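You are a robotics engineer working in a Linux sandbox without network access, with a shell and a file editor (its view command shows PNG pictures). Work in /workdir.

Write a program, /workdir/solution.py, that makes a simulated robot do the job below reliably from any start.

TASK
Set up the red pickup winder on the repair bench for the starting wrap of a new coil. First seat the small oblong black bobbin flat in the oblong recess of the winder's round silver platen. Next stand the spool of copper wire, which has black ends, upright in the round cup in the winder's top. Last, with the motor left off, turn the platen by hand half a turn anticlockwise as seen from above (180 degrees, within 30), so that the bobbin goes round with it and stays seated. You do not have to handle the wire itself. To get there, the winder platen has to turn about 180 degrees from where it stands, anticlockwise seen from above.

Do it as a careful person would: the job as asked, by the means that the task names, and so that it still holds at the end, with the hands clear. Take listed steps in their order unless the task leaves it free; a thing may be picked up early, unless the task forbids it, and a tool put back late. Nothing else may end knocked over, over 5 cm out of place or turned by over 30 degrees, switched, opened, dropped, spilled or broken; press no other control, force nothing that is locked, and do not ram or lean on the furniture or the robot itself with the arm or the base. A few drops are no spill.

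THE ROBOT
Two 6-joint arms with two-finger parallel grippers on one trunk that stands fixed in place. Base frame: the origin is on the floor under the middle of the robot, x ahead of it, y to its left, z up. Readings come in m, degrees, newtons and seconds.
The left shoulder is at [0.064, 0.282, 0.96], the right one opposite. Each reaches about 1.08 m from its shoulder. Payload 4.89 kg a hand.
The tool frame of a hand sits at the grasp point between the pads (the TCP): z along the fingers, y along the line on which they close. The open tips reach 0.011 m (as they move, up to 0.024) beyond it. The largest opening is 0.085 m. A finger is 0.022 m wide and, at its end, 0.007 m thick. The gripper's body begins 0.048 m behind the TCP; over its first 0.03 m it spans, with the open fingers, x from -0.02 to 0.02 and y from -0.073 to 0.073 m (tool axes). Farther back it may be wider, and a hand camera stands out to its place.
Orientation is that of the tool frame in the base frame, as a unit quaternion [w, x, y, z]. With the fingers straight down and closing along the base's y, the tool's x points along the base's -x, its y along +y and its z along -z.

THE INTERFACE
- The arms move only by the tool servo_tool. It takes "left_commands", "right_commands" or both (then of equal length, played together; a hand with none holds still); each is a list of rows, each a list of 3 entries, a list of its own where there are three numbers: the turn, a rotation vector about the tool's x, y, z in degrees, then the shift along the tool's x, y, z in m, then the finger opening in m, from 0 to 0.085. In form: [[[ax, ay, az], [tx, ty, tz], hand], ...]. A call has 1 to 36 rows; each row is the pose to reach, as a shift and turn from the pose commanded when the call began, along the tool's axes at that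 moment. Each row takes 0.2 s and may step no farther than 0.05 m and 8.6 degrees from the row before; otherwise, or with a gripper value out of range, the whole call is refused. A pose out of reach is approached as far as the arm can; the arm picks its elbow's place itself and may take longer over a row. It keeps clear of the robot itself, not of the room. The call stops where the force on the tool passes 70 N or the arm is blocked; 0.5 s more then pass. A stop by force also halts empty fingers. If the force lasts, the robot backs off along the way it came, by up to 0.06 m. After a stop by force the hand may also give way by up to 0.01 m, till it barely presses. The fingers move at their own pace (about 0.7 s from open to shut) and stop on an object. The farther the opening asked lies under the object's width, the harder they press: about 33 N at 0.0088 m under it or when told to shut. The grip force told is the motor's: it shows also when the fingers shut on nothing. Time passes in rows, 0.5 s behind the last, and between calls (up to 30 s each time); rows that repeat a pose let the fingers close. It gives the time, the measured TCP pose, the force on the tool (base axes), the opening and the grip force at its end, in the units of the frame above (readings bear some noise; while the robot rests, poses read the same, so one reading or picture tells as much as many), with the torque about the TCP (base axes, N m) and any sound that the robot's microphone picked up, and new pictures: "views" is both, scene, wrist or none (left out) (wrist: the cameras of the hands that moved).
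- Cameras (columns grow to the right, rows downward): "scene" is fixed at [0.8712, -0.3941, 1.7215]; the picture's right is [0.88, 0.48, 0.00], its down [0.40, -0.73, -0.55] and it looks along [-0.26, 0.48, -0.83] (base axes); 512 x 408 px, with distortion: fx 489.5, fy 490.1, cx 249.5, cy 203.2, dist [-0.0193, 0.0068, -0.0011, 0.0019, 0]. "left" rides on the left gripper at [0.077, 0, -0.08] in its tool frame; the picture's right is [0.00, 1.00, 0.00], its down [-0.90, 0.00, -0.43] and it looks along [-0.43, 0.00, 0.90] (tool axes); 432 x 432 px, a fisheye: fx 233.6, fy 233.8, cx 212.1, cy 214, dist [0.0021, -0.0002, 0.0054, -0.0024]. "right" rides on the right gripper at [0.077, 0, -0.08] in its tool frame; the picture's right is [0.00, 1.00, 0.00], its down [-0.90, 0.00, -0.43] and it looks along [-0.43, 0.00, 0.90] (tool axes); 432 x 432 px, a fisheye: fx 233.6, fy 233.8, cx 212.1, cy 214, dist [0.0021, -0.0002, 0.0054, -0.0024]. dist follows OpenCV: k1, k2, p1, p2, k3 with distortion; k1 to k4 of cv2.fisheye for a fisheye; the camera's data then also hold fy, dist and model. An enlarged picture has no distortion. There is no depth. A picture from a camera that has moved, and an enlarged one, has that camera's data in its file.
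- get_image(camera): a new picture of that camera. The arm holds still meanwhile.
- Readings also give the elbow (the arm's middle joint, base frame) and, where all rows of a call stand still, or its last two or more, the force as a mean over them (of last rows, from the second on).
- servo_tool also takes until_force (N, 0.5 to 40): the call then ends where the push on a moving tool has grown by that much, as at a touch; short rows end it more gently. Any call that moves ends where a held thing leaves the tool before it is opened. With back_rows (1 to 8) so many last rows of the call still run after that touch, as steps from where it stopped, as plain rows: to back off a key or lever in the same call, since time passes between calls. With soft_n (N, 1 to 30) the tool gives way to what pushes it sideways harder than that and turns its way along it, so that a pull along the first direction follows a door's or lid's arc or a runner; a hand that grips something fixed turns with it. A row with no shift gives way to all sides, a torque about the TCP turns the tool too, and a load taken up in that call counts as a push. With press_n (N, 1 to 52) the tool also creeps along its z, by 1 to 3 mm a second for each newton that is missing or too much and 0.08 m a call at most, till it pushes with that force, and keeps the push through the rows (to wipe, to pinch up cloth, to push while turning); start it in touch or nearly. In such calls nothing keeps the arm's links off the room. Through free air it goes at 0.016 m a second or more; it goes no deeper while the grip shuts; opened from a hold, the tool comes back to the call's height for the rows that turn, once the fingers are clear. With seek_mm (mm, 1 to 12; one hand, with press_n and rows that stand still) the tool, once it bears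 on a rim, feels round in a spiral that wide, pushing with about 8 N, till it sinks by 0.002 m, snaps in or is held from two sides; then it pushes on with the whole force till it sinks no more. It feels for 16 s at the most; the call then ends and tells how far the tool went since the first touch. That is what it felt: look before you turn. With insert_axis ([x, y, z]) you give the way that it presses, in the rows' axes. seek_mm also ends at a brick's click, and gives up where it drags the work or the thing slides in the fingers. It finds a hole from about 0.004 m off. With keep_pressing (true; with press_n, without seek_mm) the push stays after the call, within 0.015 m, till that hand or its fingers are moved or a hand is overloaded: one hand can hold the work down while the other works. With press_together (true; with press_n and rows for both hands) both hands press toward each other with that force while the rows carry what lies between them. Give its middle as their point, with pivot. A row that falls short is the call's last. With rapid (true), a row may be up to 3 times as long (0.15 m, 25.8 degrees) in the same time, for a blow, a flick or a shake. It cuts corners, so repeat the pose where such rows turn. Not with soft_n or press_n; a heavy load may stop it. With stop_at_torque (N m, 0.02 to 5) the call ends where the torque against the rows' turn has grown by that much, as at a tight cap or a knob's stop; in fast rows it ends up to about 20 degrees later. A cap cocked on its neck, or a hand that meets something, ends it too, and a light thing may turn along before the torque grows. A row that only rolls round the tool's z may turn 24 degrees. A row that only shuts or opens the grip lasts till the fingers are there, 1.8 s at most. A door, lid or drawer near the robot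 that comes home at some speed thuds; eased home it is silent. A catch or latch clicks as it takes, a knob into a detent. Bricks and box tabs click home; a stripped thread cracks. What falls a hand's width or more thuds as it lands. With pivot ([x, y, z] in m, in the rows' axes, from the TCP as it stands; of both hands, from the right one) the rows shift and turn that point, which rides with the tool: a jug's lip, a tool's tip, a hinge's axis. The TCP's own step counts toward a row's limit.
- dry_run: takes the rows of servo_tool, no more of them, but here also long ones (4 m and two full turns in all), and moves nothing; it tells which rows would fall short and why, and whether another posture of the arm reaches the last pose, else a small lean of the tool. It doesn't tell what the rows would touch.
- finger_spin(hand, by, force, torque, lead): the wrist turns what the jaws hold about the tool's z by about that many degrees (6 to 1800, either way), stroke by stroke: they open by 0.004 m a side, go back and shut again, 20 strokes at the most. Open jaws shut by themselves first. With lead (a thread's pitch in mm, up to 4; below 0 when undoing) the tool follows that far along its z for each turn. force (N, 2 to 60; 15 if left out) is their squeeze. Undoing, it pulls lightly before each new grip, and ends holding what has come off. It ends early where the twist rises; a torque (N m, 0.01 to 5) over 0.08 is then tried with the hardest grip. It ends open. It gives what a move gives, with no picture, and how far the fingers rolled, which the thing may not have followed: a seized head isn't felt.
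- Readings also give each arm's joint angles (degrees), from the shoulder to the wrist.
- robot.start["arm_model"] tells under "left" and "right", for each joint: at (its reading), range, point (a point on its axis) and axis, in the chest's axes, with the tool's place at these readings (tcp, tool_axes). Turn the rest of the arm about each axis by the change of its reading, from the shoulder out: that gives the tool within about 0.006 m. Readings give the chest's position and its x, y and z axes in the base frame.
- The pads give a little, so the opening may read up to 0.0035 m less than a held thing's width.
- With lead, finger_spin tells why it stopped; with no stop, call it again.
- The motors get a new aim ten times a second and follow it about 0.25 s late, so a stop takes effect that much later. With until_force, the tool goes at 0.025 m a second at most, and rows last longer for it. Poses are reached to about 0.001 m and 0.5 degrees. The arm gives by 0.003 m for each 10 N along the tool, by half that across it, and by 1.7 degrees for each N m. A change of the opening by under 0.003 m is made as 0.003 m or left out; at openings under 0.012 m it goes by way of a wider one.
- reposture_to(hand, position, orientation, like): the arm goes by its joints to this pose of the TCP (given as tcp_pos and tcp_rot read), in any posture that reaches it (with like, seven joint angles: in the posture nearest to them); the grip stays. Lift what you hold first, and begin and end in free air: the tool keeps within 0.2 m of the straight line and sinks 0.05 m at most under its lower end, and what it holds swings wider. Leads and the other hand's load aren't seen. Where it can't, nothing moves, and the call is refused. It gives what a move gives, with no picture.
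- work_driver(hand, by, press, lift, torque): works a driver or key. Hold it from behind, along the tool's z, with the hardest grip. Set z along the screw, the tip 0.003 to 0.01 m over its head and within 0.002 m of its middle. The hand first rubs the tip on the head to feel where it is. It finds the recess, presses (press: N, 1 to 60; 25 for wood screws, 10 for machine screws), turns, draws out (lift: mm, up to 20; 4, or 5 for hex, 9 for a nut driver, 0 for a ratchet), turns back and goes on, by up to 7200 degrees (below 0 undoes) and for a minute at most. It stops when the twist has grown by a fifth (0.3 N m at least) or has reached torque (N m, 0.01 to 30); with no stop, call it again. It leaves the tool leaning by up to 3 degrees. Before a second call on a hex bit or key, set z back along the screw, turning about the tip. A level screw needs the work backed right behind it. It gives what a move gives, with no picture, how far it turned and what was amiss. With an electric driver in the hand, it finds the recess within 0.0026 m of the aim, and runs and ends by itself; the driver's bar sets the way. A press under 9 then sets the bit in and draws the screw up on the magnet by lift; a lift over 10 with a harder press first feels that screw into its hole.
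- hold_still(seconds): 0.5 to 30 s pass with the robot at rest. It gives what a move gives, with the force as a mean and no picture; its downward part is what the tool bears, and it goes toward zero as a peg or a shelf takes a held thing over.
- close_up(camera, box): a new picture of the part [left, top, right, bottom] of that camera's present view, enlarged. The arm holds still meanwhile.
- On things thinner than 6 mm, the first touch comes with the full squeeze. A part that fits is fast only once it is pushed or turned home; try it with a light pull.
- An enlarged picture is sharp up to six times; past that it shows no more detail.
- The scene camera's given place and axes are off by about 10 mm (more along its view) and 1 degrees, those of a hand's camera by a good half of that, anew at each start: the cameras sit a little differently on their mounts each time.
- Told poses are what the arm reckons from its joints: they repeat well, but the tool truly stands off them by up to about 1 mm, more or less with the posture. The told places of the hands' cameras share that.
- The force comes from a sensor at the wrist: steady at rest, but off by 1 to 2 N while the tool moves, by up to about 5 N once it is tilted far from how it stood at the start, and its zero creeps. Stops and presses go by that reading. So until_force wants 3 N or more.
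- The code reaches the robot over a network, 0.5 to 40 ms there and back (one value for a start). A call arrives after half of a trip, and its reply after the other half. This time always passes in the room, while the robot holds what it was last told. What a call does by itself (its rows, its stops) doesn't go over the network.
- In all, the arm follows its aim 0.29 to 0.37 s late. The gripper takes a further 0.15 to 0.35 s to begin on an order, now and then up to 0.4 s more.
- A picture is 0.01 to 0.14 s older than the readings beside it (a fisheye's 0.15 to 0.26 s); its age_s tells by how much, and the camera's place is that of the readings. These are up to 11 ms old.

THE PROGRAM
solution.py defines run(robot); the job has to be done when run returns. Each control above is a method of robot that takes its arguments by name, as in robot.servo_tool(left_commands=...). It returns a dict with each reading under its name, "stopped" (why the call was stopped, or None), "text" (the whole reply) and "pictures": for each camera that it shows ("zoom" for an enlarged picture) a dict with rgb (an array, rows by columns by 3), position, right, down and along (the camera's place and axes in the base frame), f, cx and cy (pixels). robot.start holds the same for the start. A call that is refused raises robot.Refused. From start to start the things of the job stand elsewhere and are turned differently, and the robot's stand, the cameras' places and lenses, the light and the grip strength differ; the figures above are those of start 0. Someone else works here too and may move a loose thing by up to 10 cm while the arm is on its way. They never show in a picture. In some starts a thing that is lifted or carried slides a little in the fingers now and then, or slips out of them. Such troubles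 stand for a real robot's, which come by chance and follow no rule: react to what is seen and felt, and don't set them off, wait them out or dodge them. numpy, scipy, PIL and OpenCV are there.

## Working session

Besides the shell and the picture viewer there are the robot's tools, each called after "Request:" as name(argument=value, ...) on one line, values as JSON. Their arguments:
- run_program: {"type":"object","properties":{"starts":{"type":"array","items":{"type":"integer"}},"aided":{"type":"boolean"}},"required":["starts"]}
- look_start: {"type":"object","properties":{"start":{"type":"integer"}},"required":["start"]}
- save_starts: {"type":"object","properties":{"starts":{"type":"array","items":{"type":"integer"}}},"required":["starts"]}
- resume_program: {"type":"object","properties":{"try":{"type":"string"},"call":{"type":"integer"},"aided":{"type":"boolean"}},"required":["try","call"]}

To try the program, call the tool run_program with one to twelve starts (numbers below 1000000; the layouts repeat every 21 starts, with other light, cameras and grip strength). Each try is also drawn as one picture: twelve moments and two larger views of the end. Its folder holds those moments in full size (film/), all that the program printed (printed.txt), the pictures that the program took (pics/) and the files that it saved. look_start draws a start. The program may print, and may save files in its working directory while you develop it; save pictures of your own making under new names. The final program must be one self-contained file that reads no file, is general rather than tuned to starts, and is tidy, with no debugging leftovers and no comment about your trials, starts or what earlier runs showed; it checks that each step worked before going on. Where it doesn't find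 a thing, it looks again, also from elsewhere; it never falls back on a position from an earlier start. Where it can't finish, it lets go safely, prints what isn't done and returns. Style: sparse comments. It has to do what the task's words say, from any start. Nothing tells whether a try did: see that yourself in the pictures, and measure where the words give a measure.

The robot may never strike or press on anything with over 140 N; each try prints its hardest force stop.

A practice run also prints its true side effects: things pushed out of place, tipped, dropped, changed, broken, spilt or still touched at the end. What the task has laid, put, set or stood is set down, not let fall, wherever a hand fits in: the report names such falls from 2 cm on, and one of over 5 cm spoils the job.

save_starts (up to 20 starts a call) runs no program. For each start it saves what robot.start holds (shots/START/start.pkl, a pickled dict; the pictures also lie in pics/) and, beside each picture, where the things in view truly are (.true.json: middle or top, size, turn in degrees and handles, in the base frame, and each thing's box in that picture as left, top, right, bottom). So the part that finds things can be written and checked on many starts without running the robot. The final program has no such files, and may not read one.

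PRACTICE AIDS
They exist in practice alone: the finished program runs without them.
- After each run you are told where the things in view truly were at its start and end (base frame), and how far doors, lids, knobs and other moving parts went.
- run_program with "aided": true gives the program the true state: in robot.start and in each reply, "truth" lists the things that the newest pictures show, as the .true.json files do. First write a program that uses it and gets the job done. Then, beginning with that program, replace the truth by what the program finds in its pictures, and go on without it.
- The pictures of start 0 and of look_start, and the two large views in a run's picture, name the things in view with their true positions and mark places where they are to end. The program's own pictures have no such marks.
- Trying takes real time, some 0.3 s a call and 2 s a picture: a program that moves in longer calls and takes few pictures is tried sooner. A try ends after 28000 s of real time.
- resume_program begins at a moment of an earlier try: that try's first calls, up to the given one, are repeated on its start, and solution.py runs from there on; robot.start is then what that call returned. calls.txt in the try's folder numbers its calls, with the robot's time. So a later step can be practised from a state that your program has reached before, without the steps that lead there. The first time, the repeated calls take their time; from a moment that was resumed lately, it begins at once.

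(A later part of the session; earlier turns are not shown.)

```bash
cd /workdir && cat sheet.py; ls runs/028_start3018/pics/*_left.png | wc -l; python sheet.py 028_start3018 6 300 12:36 && cp pics/a.png pics/s3018.png; python sheet.py 028_start3014 6 300 12:36 && cp pics/a.png pics/s3014.png
```

```text
# usage: sheet.py dir ncols size id,id,...
import cv2,numpy as np,sys,glob
d,n,s=sys.argv[1],int(sys.argv[2]),int(sys.argv[3])
fs=sorted(glob.glob(f'runs/{d}/pics/*_left.png'))
if len(sys.argv)>4:
    a=sys.argv[4]
    if ':' in a:
        lo,hi=map(int,a.split(':'));fs=[f for f in fs if lo<=int(f.split('/')[-1][:3])<=hi]
    else: fs=[f for f in fs if str(int(f.split('/')[-1][:3])) in a.split(',')]
A=[]
for f in fs:
    im=cv2.imread(f);im=np.uint8(255*(im/255)**0.8);im=cv2.resize(im,(s,s),interpolation=cv2.INTER_AREA)
    cv2.putText(im,f.split('/')[-1][:3],(3,14),0,0.5,(0,255,255),1);A.append(im)
while len(A)%n:A.append(A[0]*0)
cv2.imwrite('pics/a.png',np.vstack([np.hstack(A[i:i+n]) for i in range(0,len(A),n)]))
print([f.split('/')[-1][:3] for f in fs])
51
['014', '016', '019', '022', '024', '027', '029', '032', '034']
['014', '016', '019', '022', '024', '027', '029', '032', '034']
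```

View /workdir/pics/s3018.png

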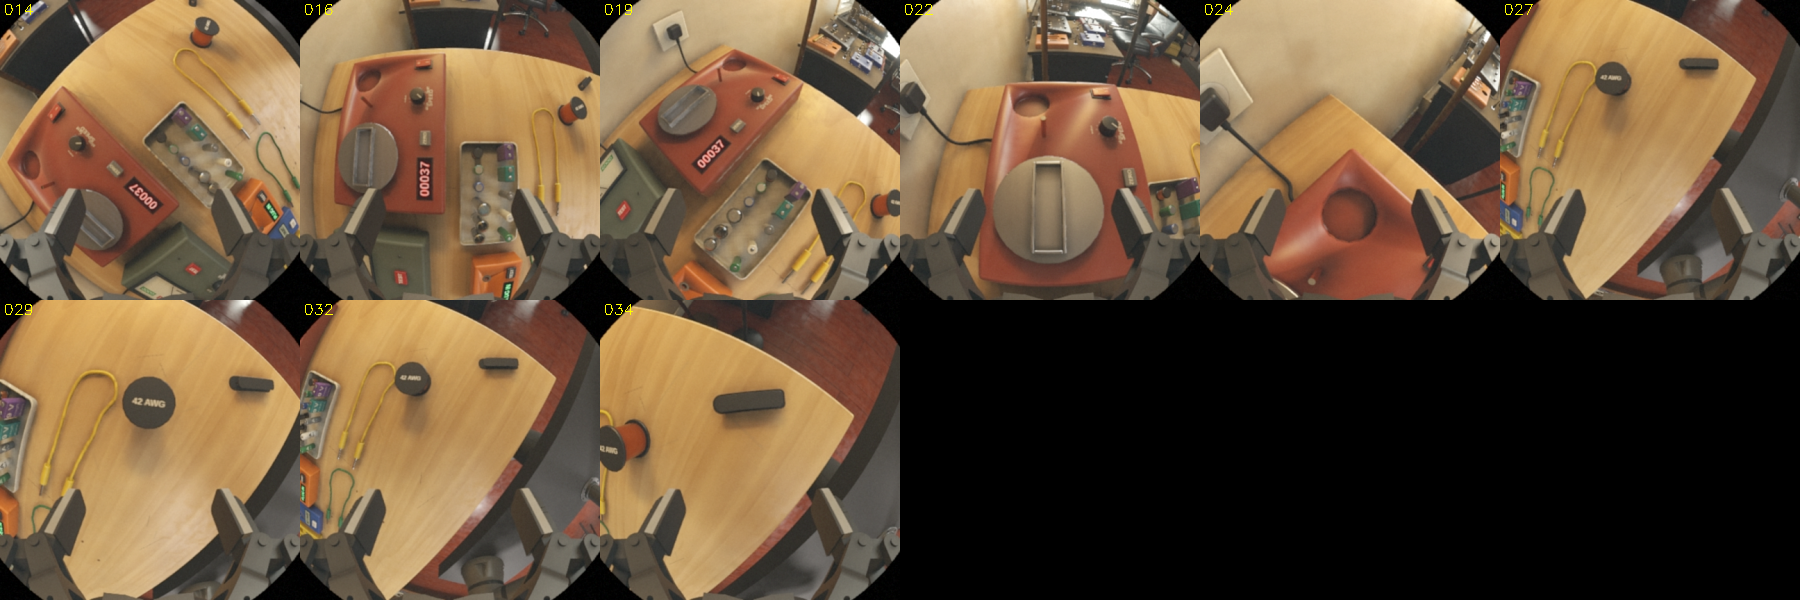

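View /workdir/pics/s3014.png

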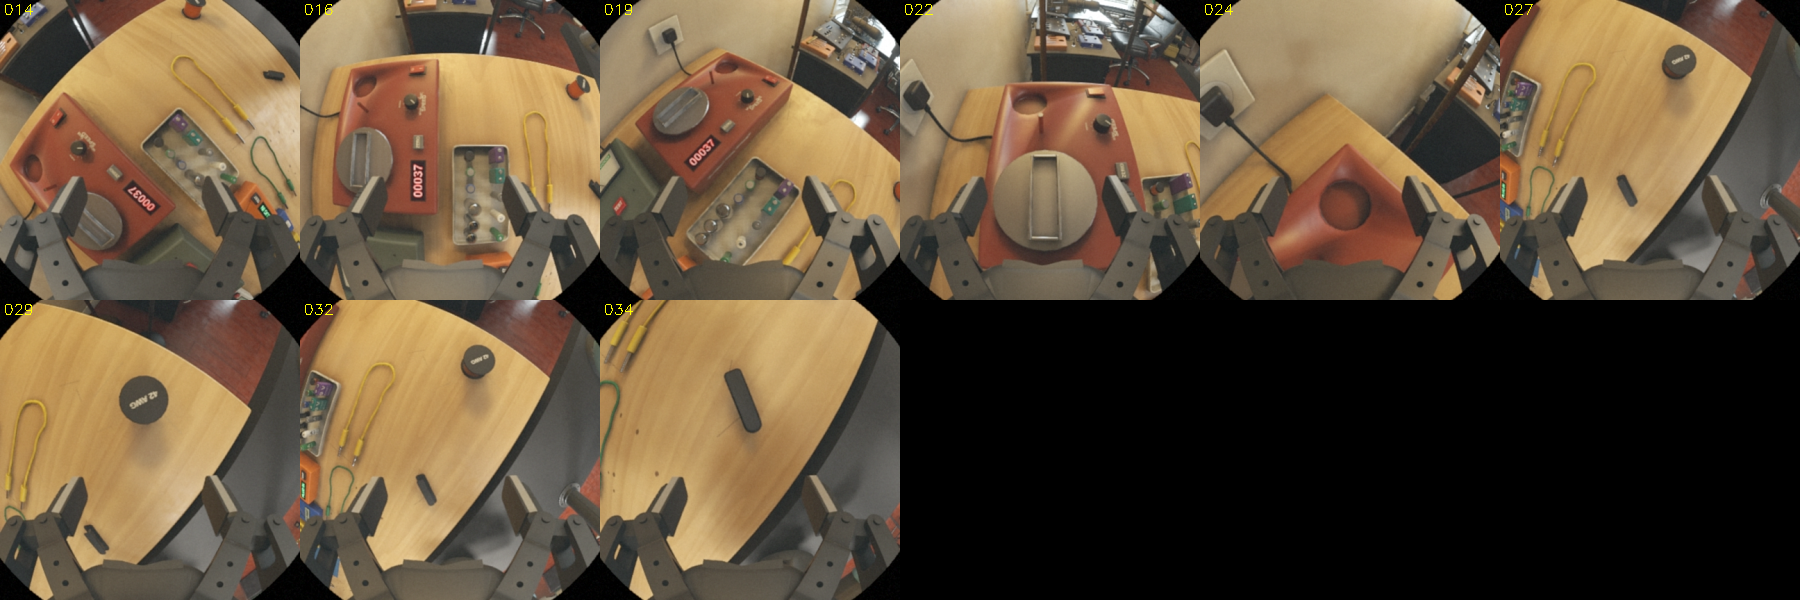

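```bash
cd /workdir && python sheet.py 028_start3018 8 240 35:260 && cp pics/a.png pics/s3018.png; python sheet.py 028_start3014 8 240 35:260 && cp pics/a.png pics/s3014.png
```

```text
['038', '041', '054', '058', '060', '065', '073', '076', '079', '083', '090', '092', '096', '108', '111', '114', '117', '129', '132', '145', '149', '151', '156', '159', '168', '171', '173', '176', '178', '183', '185', '194', '204', '214', '216', '219', '221']
['039', '041', '054', '058', '060', '065', '072', '074', '078', '081', '086', '089', '098', '101', '103', '107', '109', '114', '117', '126', '137', '147', '150', '152', '155']
```

View /workdir/pics/s3018.png

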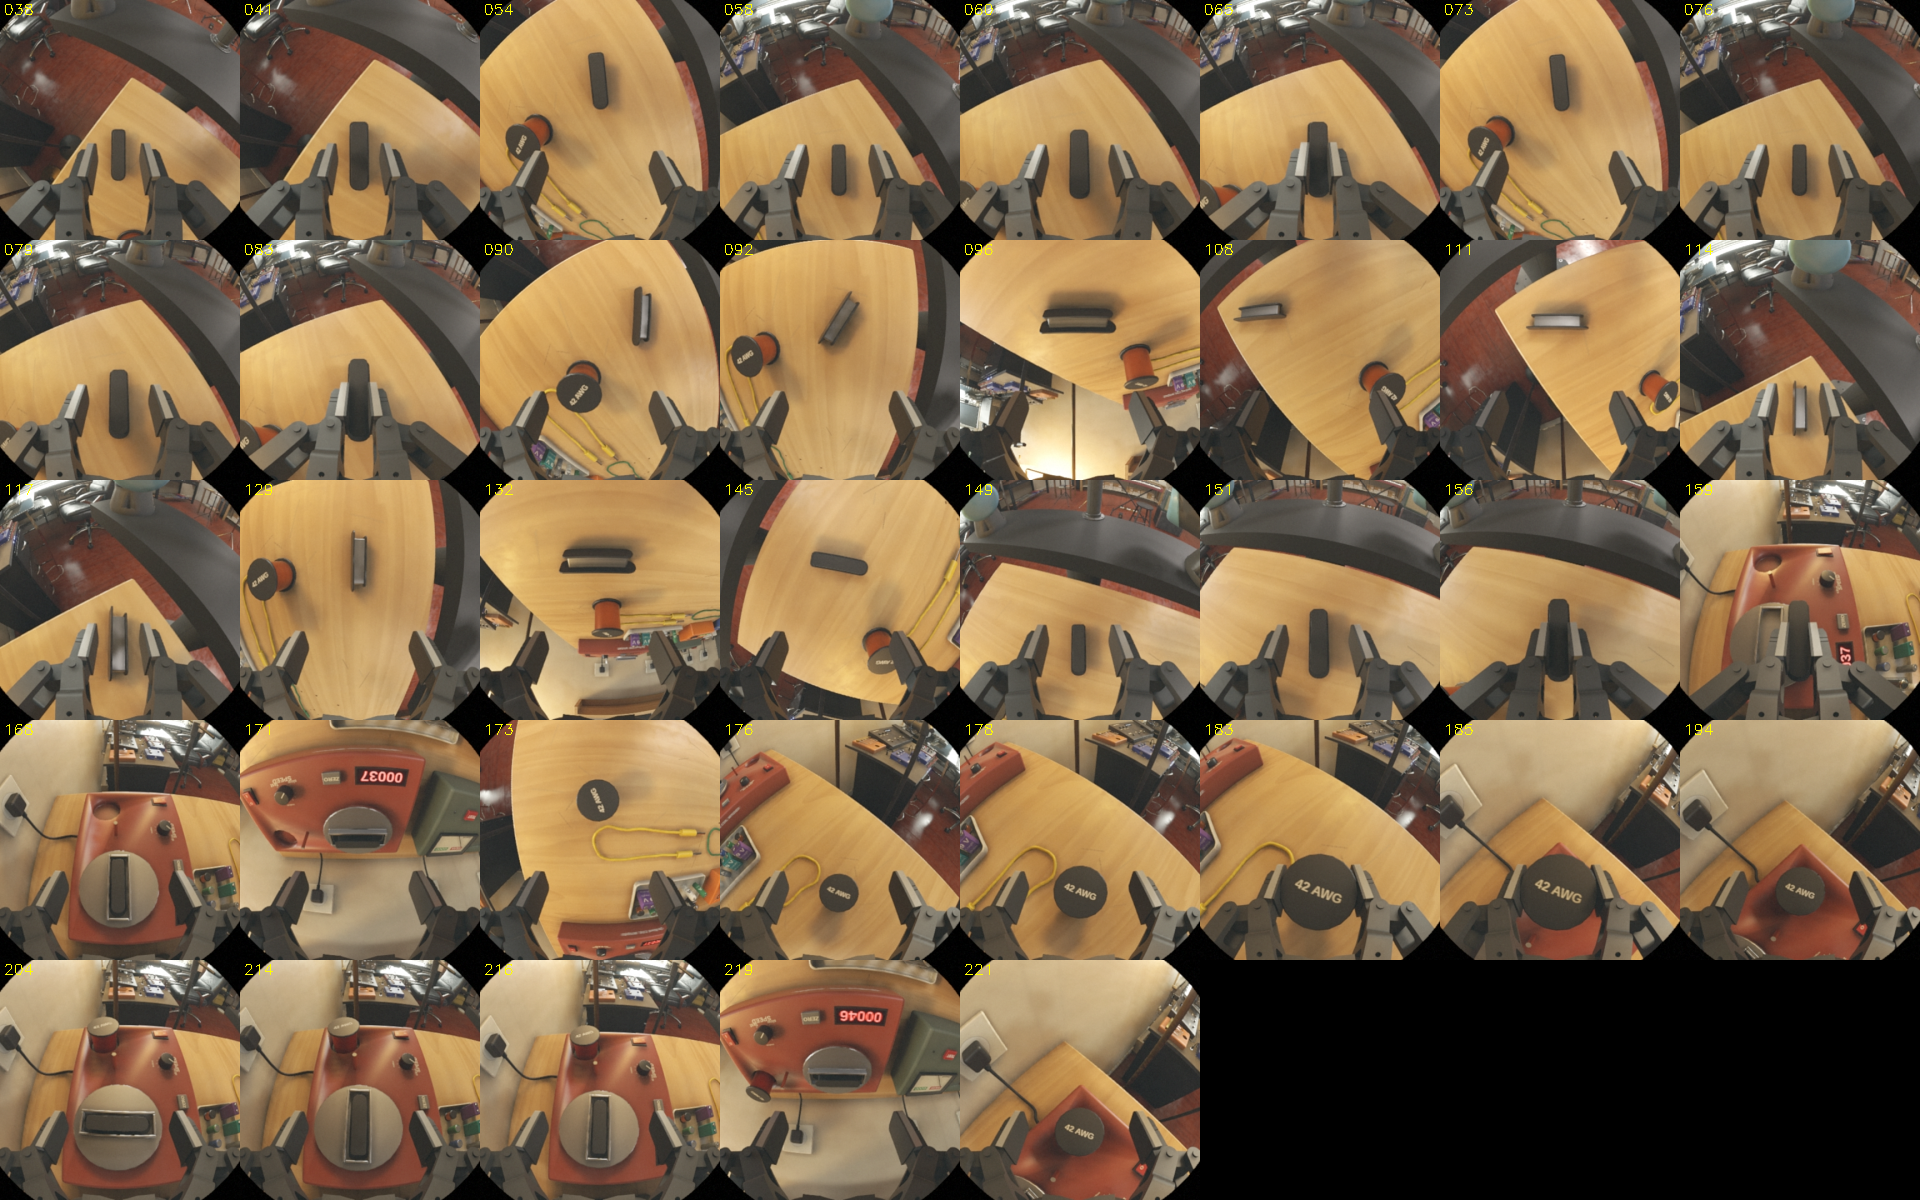

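View /workdir/pics/s3014.png

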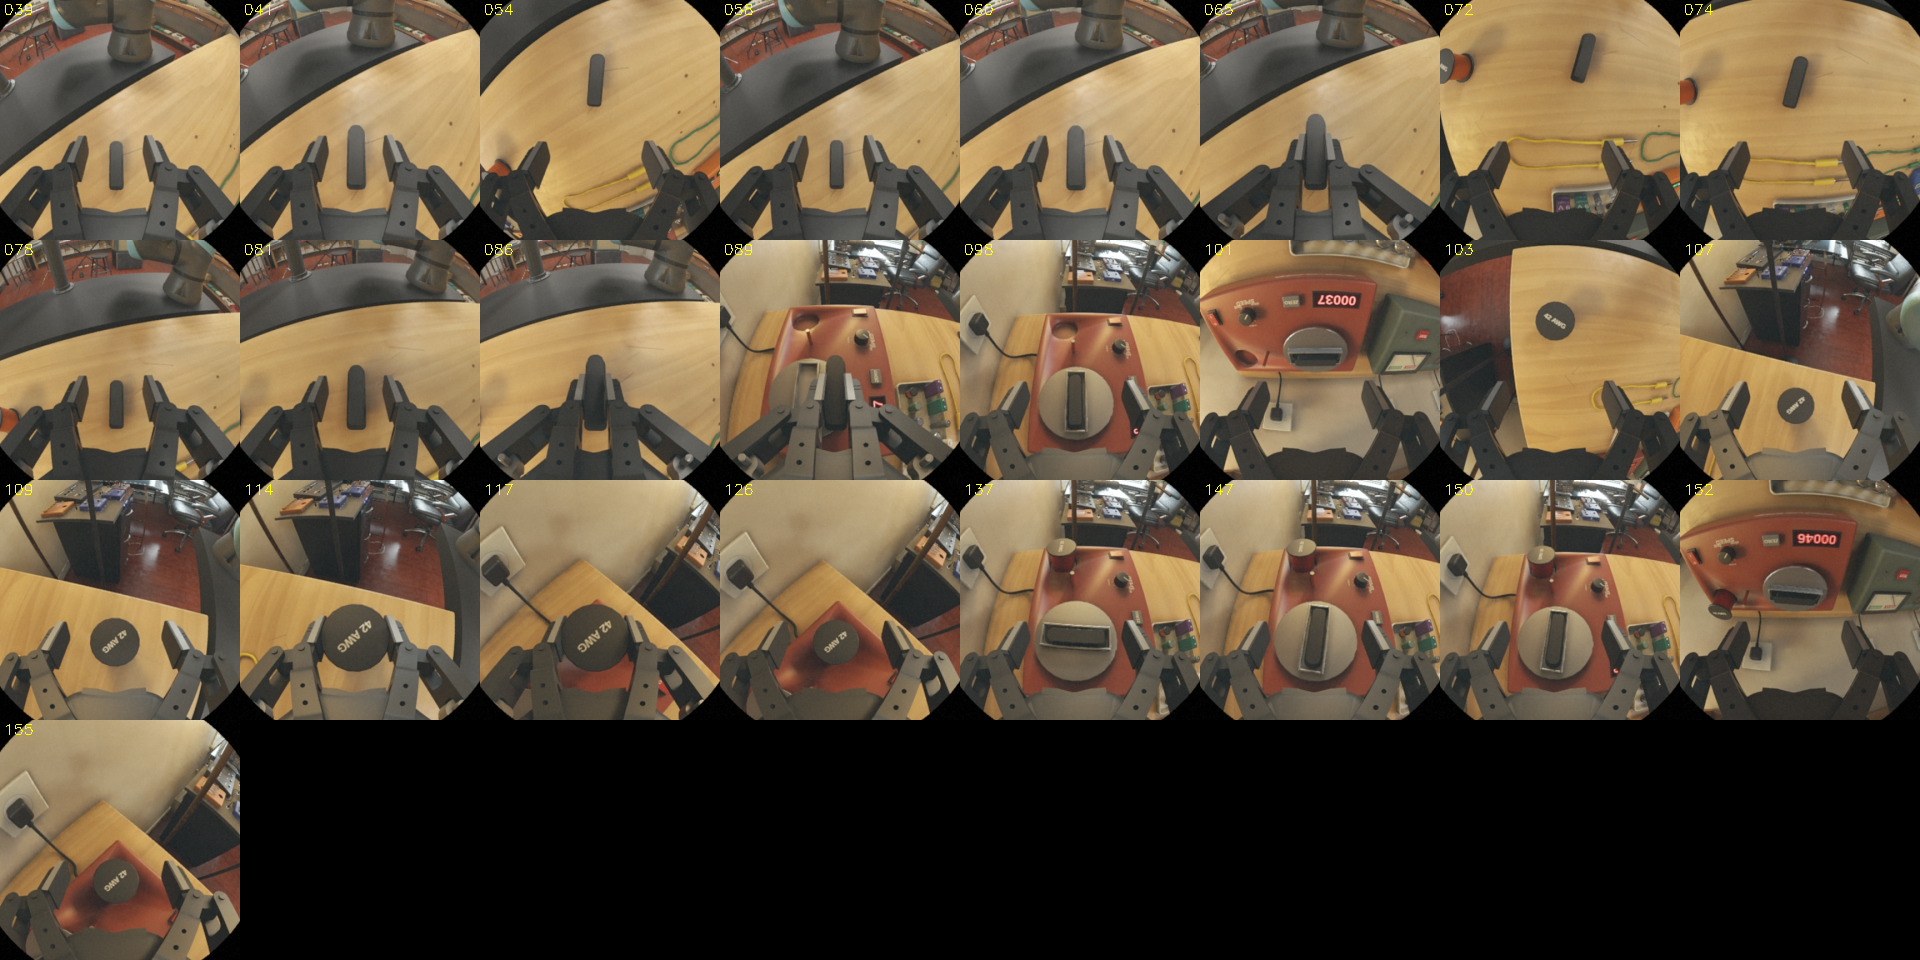

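```bash
cd /workdir && cat > solution.py <<'E'
import numpy as np
def show(tag, r):
    print(tag, r["time_s"], r["left_tcp_pos"], r["left_tcp_rot"], r["left_opening"], r["left_force"], r.get("stopped"))
    for t in r.get("truth", []) or []:
        if "bobbin" in str(t.get("name", "")): print("   ", t)
def run(robot):
    show("start", robot.start)
    show("img", robot.get_image(camera="left"))
    show("scene", robot.get_image(camera="scene"))
    show("shut", robot.servo_tool(left_commands=[[[0,0,0],[0,0,0],0.0]]))
    show("img", robot.get_image(camera="left"))
    show("scene", robot.get_image(camera="scene"))
E
ls runs/028_start3018 runs/028_start3018/film
```

```text
runs/028_start3018:
calls.txt
film
film.png
pics
printed.txt
solution.py

runs/028_start3018/film:
00_0s.png
01_18s.png
02_44s.png
03_63s.png
04_94s.png
05_118s.png
06_150s.png
07_183s.png
08_231s.png
09_274s.png
10_345s.png
11_400s.png
```

Request:
resume_program(try="028_start3018", call=78, aided=true)

```text
start 3018: the program crashed; ended at 153 s after 1 calls; force stops 0; side effects: none; picture: runs/029_start3018/film.png
truly, at the start (base frame, m): pickup bobbin middle [0.375, -0.091, 0.829], turned 35.0 degrees; winder platen recess top [0.9, 0.125, 0.893], turned -90.0 degrees; copper wire spool middle [0.489, 0.019, 0.847], turned -157.0 degrees; winder spool cup top [0.925, -0.025, 0.865], turned -90.0 degrees; winder platen middle [0.9, 0.125, 0.89], turned to -0.0 degrees (shut 0.0, open 360.0); cable tester test button middle [0.658, 0.332, 0.868], slid to -0.0 (shut 0.0, open 0.002); yellow patch cable second jack middle [0.54, 0.21, 0.827], turned -1.0 degrees; green patch cable middle [0.562, 0.339, 0.823]; rechargeable aa cell middle [0.671, 0.257, 0.848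], turned -90.0 degrees; yellow patch cable first jack middle [0.585, 0.21, 0.827], turned -1.0 degrees; rechargeable aa cell middle [0.671, 0.221, 0.848], turned -90.0 degrees; alkaline aa cell middle [0.671, 0.185, 0.848], turned -90.0 degrees; cable tester middle [0.68, 0.37, 0.842], turned -90.0 degrees; el eighty-four valve middle [0.719, 0.228, 0.86], turned -90.0 degrees; six v six valve middle [0.719, 0.199, 0.865], turned -90.0 degrees; nine volt battery middle [0.671, 0.149, 0.846], turned -90.0 degrees
truly, at the end (base frame, m): pickup bobbin middle [0.317, -0.08, 0.83], turned 59.0 degrees; winder platen recess top [0.9, 0.125, 0.893], turned -90.0 degrees; copper wire spool middle [0.489, 0.019, 0.847], turned -157.0 degrees; winder spool cup top [0.925, -0.025, 0.865], turned -90.0 degrees; winder platen middle [0.9, 0.125, 0.89], turned to -0.0 degrees (shut 0.0, open 360.0); yellow patch cable middle [0.562, 0.088, 0.823]; repair bench right drawer middle [0.444, 0.188, 0.696], slid to 0.0 (shut 0.0, open 0.352); yellow patch cable second jack middle [0.54, 0.21, 0.827], turned -1.0 degrees; yellow patch cable first jack middle [0.585, 0.21, 0.827], turned -1.0 degrees; nine volt battery middle [0.671, 0.113, 0.846], turned -90.0 degrees; nine volt battery middle [0.671, 0.149, 0.846], turned -90.0 degrees; alkaline aa cell middle [0.671, 0.185, 0.848], turned -90.0 degrees; wah inductor middle [0.719, 0.112, 0.835], turned -90.0 degrees; two hundred twenty microfarad capacitor middle [0.719, 0.141, 0.837], turned -90.0 degrees; parts tray middle [0.695, 0.185, 0.828], turned -90.0 degrees; rechargeable aa cell middle [0.671, 0.221, 0.848], turned -90.0 degrees
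truly, parts that move: winder platen turns from 0 (shut) to 360 (open) degrees: -0 at the start, -0 to -0 on the way, -0 at the end; cable tester test button slides from 0 (shut) to 2 (open) mm: -0 at the start, -0 to -0 on the way, -0 at the end; pickup winder reset button slides from 0 (shut) to 2 (open) mm: -0 at the start, -0 to -0 on the way, -0 at the end; pickup winder speed knob turns from 0 (shut) to 270 (open) degrees: 0 at the start, 0 to 0 on the way, 0 at the end; pickup winder run switch turns from -7 (shut) to 7 (open) degrees: -7 at the start, -7 to -7 on the way, -7 at the end; valve tester test button slides from 0 (shut) to 2 (open) mm: -0 at the start, -0 to -0 on the way, -0 at the end; repair bench right drawer slides from 0 (shut) to 352 (open) mm: 0 at the start, 0 to 0 on the way, 0 at the end
start 152.7 [0.3785, -0.0189, 0.8402] [0.286, 0.265, 0.917, -0.082] 0.0849 [0.2, -1.0, -0.3] None
    {'name': 'pickup bobbin', 'centre': [0.317, -0.08, 0.83], 'size': [0.08, 0.022, 0.018], 'yaw': 59.0, 'tilt': 101, 'foot_top_z': [0.817, 0.842]}
Traceback (most recent call last):
  File "solution.py", line 8, in run
    show("img", robot.get_image(camera="left"))
    ~~~~^^^^^^^^^^^^^^^^^^^^^^^^^^^^^^^^^^^^^^^
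  File "solution.py", line 3, in show
    print(tag, r["time_s"], r["left_tcp_pos"], r["left_tcp_rot"], r["left_opening"], r["left_force"], r.get("stopped"))
               ~^^^^^^^^^^
KeyError: 'time_s'
```

```bash
cd /workdir && cp good_028.py solution.py && ls -d runs/029* && ls runs/029*/pics
```

```text
runs/029_start3018
101_left.json
101_left.png
```

```bash
cd /workdir && cat > solution.py <<'E'
def show(tag, r):
    print(tag, [r.get(k) for k in ("time_s", "left_tcp_pos", "left_tcp_rot", "left_opening", "left_force", "stopped")])
    for t in r.get("truth", []) or []:
        if "bobbin" in str(t.get("name", "")): print("   ", t)
def run(robot):
    show("start", robot.start)
    show("img", robot.get_image(camera="left"))
    show("scene", robot.get_image(camera="scene"))
E
```

```text
(no output)
```

Request:
resume_program(try="028_start3018", call=77, aided=true)

```text
start 3018: the program ran to its end; ended at 151 s after 2 calls; force stops 0; side effects: none; picture: runs/030_start3018/film.png
truly, at the start (base frame, m): pickup bobbin middle [0.375, -0.091, 0.829], turned 35.0 degrees; winder platen recess top [0.9, 0.125, 0.893], turned -90.0 degrees; copper wire spool middle [0.489, 0.019, 0.847], turned -157.0 degrees; winder spool cup top [0.925, -0.025, 0.865], turned -90.0 degrees; winder platen middle [0.9, 0.125, 0.89], turned to -0.0 degrees (shut 0.0, open 360.0); cable tester test button middle [0.658, 0.332, 0.868], slid to -0.0 (shut 0.0, open 0.002); yellow patch cable second jack middle [0.54, 0.21, 0.827], turned -1.0 degrees; green patch cable middle [0.562, 0.339, 0.823]; rechargeable aa cell middle [0.671, 0.257, 0.848], turned -90.0 degrees; yellow patch cable first jack middle [0.585, 0.21, 0.827], turned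 -1.0 degrees; rechargeable aa cell middle [0.671, 0.221, 0.848], turned -90.0 degrees; alkaline aa cell middle [0.671, 0.185, 0.848], turned -90.0 degrees; cable tester middle [0.68, 0.37, 0.842], turned -90.0 degrees; el eighty-four valve middle [0.719, 0.228, 0.86], turned -90.0 degrees; six v six valve middle [0.719, 0.199, 0.865], turned -90.0 degrees; nine volt battery middle [0.671, 0.149, 0.846], turned -90.0 degrees
truly, at the end (base frame, m): pickup bobbin middle [0.318, -0.08, 0.83], turned 58.0 degrees; winder platen recess top [0.9, 0.125, 0.893], turned -90.0 degrees; copper wire spool middle [0.489, 0.019, 0.847], turned -157.0 degrees; winder spool cup top [0.925, -0.025, 0.865], turned -90.0 degrees; winder platen middle [0.9, 0.125, 0.89], turned to -0.0 degrees (shut 0.0, open 360.0); yellow patch cable middle [0.562, 0.088, 0.823]; yellow patch cable second jack middle [0.54, 0.21, 0.827], turned -1.0 degrees; repair bench right drawer middle [0.444, 0.188, 0.696], slid to 0.0 (shut 0.0, open 0.352); yellow patch cable first jack middle [0.585, 0.21, 0.827], turned -1.0 degrees; nine volt battery middle [0.671, 0.113, 0.846], turned -90.0 degrees; nine volt battery middle [0.671, 0.149, 0.846], turned -90.0 degrees; alkaline aa cell middle [0.671, 0.185, 0.848], turned -90.0 degrees; wah inductor middle [0.719, 0.112, 0.835], turned -90.0 degrees; two hundred twenty microfarad capacitor middle [0.719, 0.141, 0.837], turned -90.0 degrees; rechargeable aa cell middle [0.671, 0.221, 0.848], turned -90.0 degrees; parts tray middle [0.695, 0.185, 0.828], turned -90.0 degrees
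truly, parts that move: winder platen turns from 0 (shut) to 360 (open) degrees: -0 at the start, -0 to -0 on the way, -0 at the end; cable tester test button slides from 0 (shut) to 2 (open) mm: -0 at the start, -0 to -0 on the way, -0 at the end; pickup winder reset button slides from 0 (shut) to 2 (open) mm: -0 at the start, -0 to -0 on the way, -0 at the end; pickup winder speed knob turns from 0 (shut) to 270 (open) degrees: 0 at the start, 0 to 0 on the way, 0 at the end; pickup winder run switch turns from -7 (shut) to 7 (open) degrees: -7 at the start, -7 to -7 on the way, -7 at the end; valve tester test button slides from 0 (shut) to 2 (open) mm: -0 at the start, -0 to -0 on the way, -0 at the end; repair bench right drawer slides from 0 (shut) to 352 (open) mm: 0 at the start, 0 to 0 on the way, 0 at the end
start [150.5, [0.3783, -0.0188, 0.8639], [0.289, 0.264, 0.917, -0.085], 0.0849, [0.0, -1.1, -0.3], None]
    {'name': 'pickup bobbin', 'centre': [0.318, -0.08, 0.83], 'size': [0.08, 0.022, 0.018], 'yaw': 58.0, 'tilt': 101, 'foot_top_z': [0.817, 0.842]}
img [None, None, None, None, None, None]
    {'name': 'pickup bobbin', 'centre': [0.318, -0.08, 0.83], 'size': [0.08, 0.022, 0.018], 'yaw': 58.0, 'tilt': 101, 'foot_top_z': [0.817, 0.842]}
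scene [None, None, None, None, None, None]
    {'name': 'pickup bobbin', 'centre': [0.318, -0.08, 0.83], 'size': [0.08, 0.022, 0.018], 'yaw': 58.0, 'tilt': 101, 'foot_top_z': [0.817, 0.842]}
```

Request:
resume_program(try="028_start3018", call=76, aided=true)

```text
start 3018: the program ran to its end; ended at 147 s after 2 calls; force stops 0; side effects: none; picture: runs/031_start3018/film.png
truly, at the start (base frame, m): pickup bobbin middle [0.375, -0.091, 0.829], turned 35.0 degrees; winder platen recess top [0.9, 0.125, 0.893], turned -90.0 degrees; copper wire spool middle [0.489, 0.019, 0.847], turned -157.0 degrees; winder spool cup top [0.925, -0.025, 0.865], turned -90.0 degrees; winder platen middle [0.9, 0.125, 0.89], turned to -0.0 degrees (shut 0.0, open 360.0); cable tester test button middle [0.658, 0.332, 0.868], slid to -0.0 (shut 0.0, open 0.002); yellow patch cable second jack middle [0.54, 0.21, 0.827], turned -1.0 degrees; green patch cable middle [0.562, 0.339, 0.823]; rechargeable aa cell middle [0.671, 0.257, 0.848], turned -90.0 degrees; yellow patch cable first jack middle [0.585, 0.21, 0.827], turned -1.0 degrees; rechargeable aa cell middle [0.671, 0.221, 0.848], turned -90.0 degrees; alkaline aa cell middle [0.671, 0.185, 0.848], turned -90.0 degrees; cable tester middle [0.68, 0.37, 0.842], turned -90.0 degrees; el eighty-four valve middle [0.719, 0.228, 0.86], turned -90.0 degrees; six v six valve middle [0.719, 0.199, 0.865], turned -90.0 degrees; nine volt battery middle [0.671, 0.149, 0.846], turned -90.0 degrees
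truly, at the end (base frame, m): pickup bobbin middle [0.374, -0.017, 0.83], turned 58.0 degrees; winder platen recess top [0.9, 0.125, 0.893], turned -90.0 degrees; copper wire spool middle [0.489, 0.019, 0.847], turned -157.0 degrees; winder spool cup top [0.925, -0.025, 0.865], turned -90.0 degrees; winder platen middle [0.9, 0.125, 0.89], turned to -0.0 degrees (shut 0.0, open 360.0); yellow patch cable middle [0.562, 0.088, 0.823]; yellow patch cable second jack middle [0.54, 0.21, 0.827], turned -1.0 degrees; repair bench right drawer middle [0.444, 0.188, 0.696], slid to 0.0 (shut 0.0, open 0.352); yellow patch cable first jack middle [0.585, 0.21, 0.827], turned -1.0 degrees; nine volt battery middle [0.671, 0.113, 0.846], turned -90.0 degrees; nine volt battery middle [0.671, 0.149, 0.846], turned -90.0 degrees; alkaline aa cell middle [0.671, 0.185, 0.848], turned -90.0 degrees; wah inductor middle [0.719, 0.112, 0.835], turned -90.0 degrees; rechargeable aa cell middle [0.671, 0.221, 0.848], turned -90.0 degrees; two hundred twenty microfarad capacitor middle [0.719, 0.141, 0.837], turned -90.0 degrees; parts tray middle [0.695, 0.185, 0.828], turned -90.0 degrees
truly, parts that move: winder platen turns from 0 (shut) to 360 (open) degrees: -0 at the start, -0 to -0 on the way, -0 at the end; cable tester test button slides from 0 (shut) to 2 (open) mm: -0 at the start, -0 to -0 on the way, -0 at the end; pickup winder reset button slides from 0 (shut) to 2 (open) mm: -0 at the start, -0 to -0 on the way, -0 at the end; pickup winder speed knob turns from 0 (shut) to 270 (open) degrees: 0 at the start, 0 to 0 on the way, 0 at the end; pickup winder run switch turns from -7 (shut) to 7 (open) degrees: -7 at the start, -7 to -7 on the way, -7 at the end; valve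 tester test button slides from 0 (shut) to 2 (open) mm: -0 at the start, -0 to -0 on the way, -0 at the end; repair bench right drawer slides from 0 (shut) to 352 (open) mm: 0 at the start, 0 to 0 on the way, 0 at the end
start [147.1, [0.3773, -0.0191, 0.915], [0.292, 0.264, 0.916, -0.082], 0.0849, [0.3, -0.7, -0.6], None]
    {'name': 'pickup bobbin', 'centre': [0.374, -0.017, 0.83], 'size': [0.08, 0.022, 0.018], 'yaw': 58.0, 'tilt': 101, 'foot_top_z': [0.817, 0.842]}
img [None, None, None, None, None, None]
    {'name': 'pickup bobbin', 'centre': [0.374, -0.017, 0.83], 'size': [0.08, 0.022, 0.018], 'yaw': 58.0, 'tilt': 101, 'foot_top_z': [0.817, 0.842]}
scene [None, None, None, None, None, None]
    {'name': 'pickup bobbin', 'centre': [0.374, -0.017, 0.83], 'size': [0.08, 0.022, 0.018], 'yaw': 58.0, 'tilt': 101, 'foot_top_z': [0.817, 0.842]}
```

```bash
cd /workdir && cp good_028.py solution.py && ls runs/029*/pics runs/03*/pics
```

```text
runs/029_start3018/pics:
101_left.json
101_left.png

runs/030_start3018/pics:
100_left.json
100_left.png
101_scene.json
101_scene.png

runs/031_start3018/pics:
097_left.json
097_left.png
098_left.json
098_left.png
099_scene.json
099_scene.png
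```

```bash
cd /workdir && cmp solution.py runs/028_start3023/solution.py && echo "solution.py is the tested file" && grep -nE "open\(|truth|pickle|imwrite|np\.load" solution.py; python - <<'E'
import cv2,glob,numpy as np
cols=[]
for d in sorted(glob.glob('runs/028_start*')):
    fs=sorted(glob.glob(d+'/pics/*_left.png'))[-3:]
    ims=[cv2.resize(np.uint8(255*(cv2.imread(f)/255)**0.8),(200,200),interpolation=cv2.INTER_AREA) for f in fs]
    cv2.putText(ims[0],d[-4:],(3,14),0,0.5,(0,255,255),1);cols.append(np.vstack(ims))
cv2.imwrite('pics/end028.png',np.hstack(cols))
E
```

```text
solution.py is the tested file
```

View /workdir/pics/end028.png

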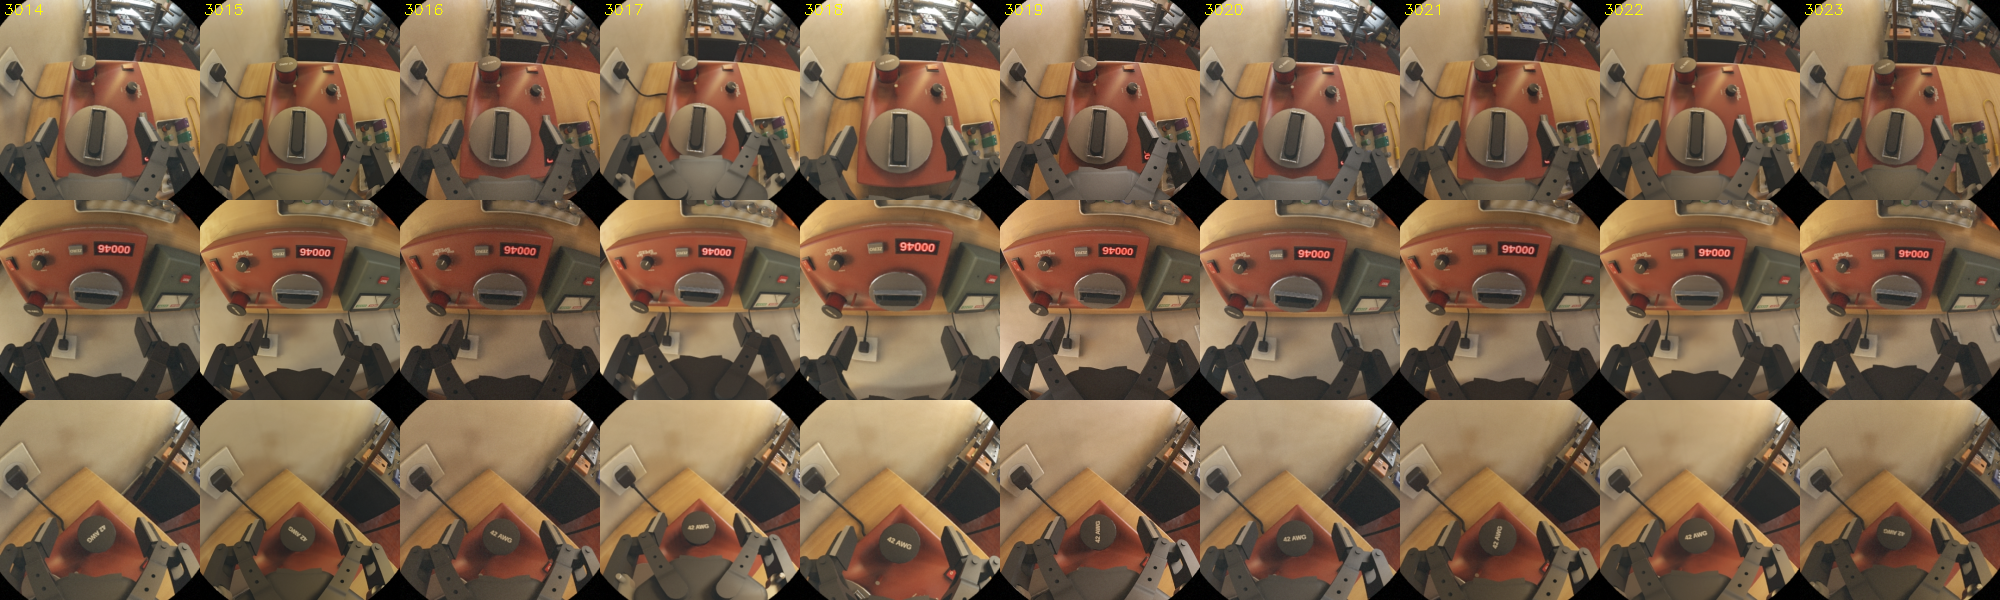

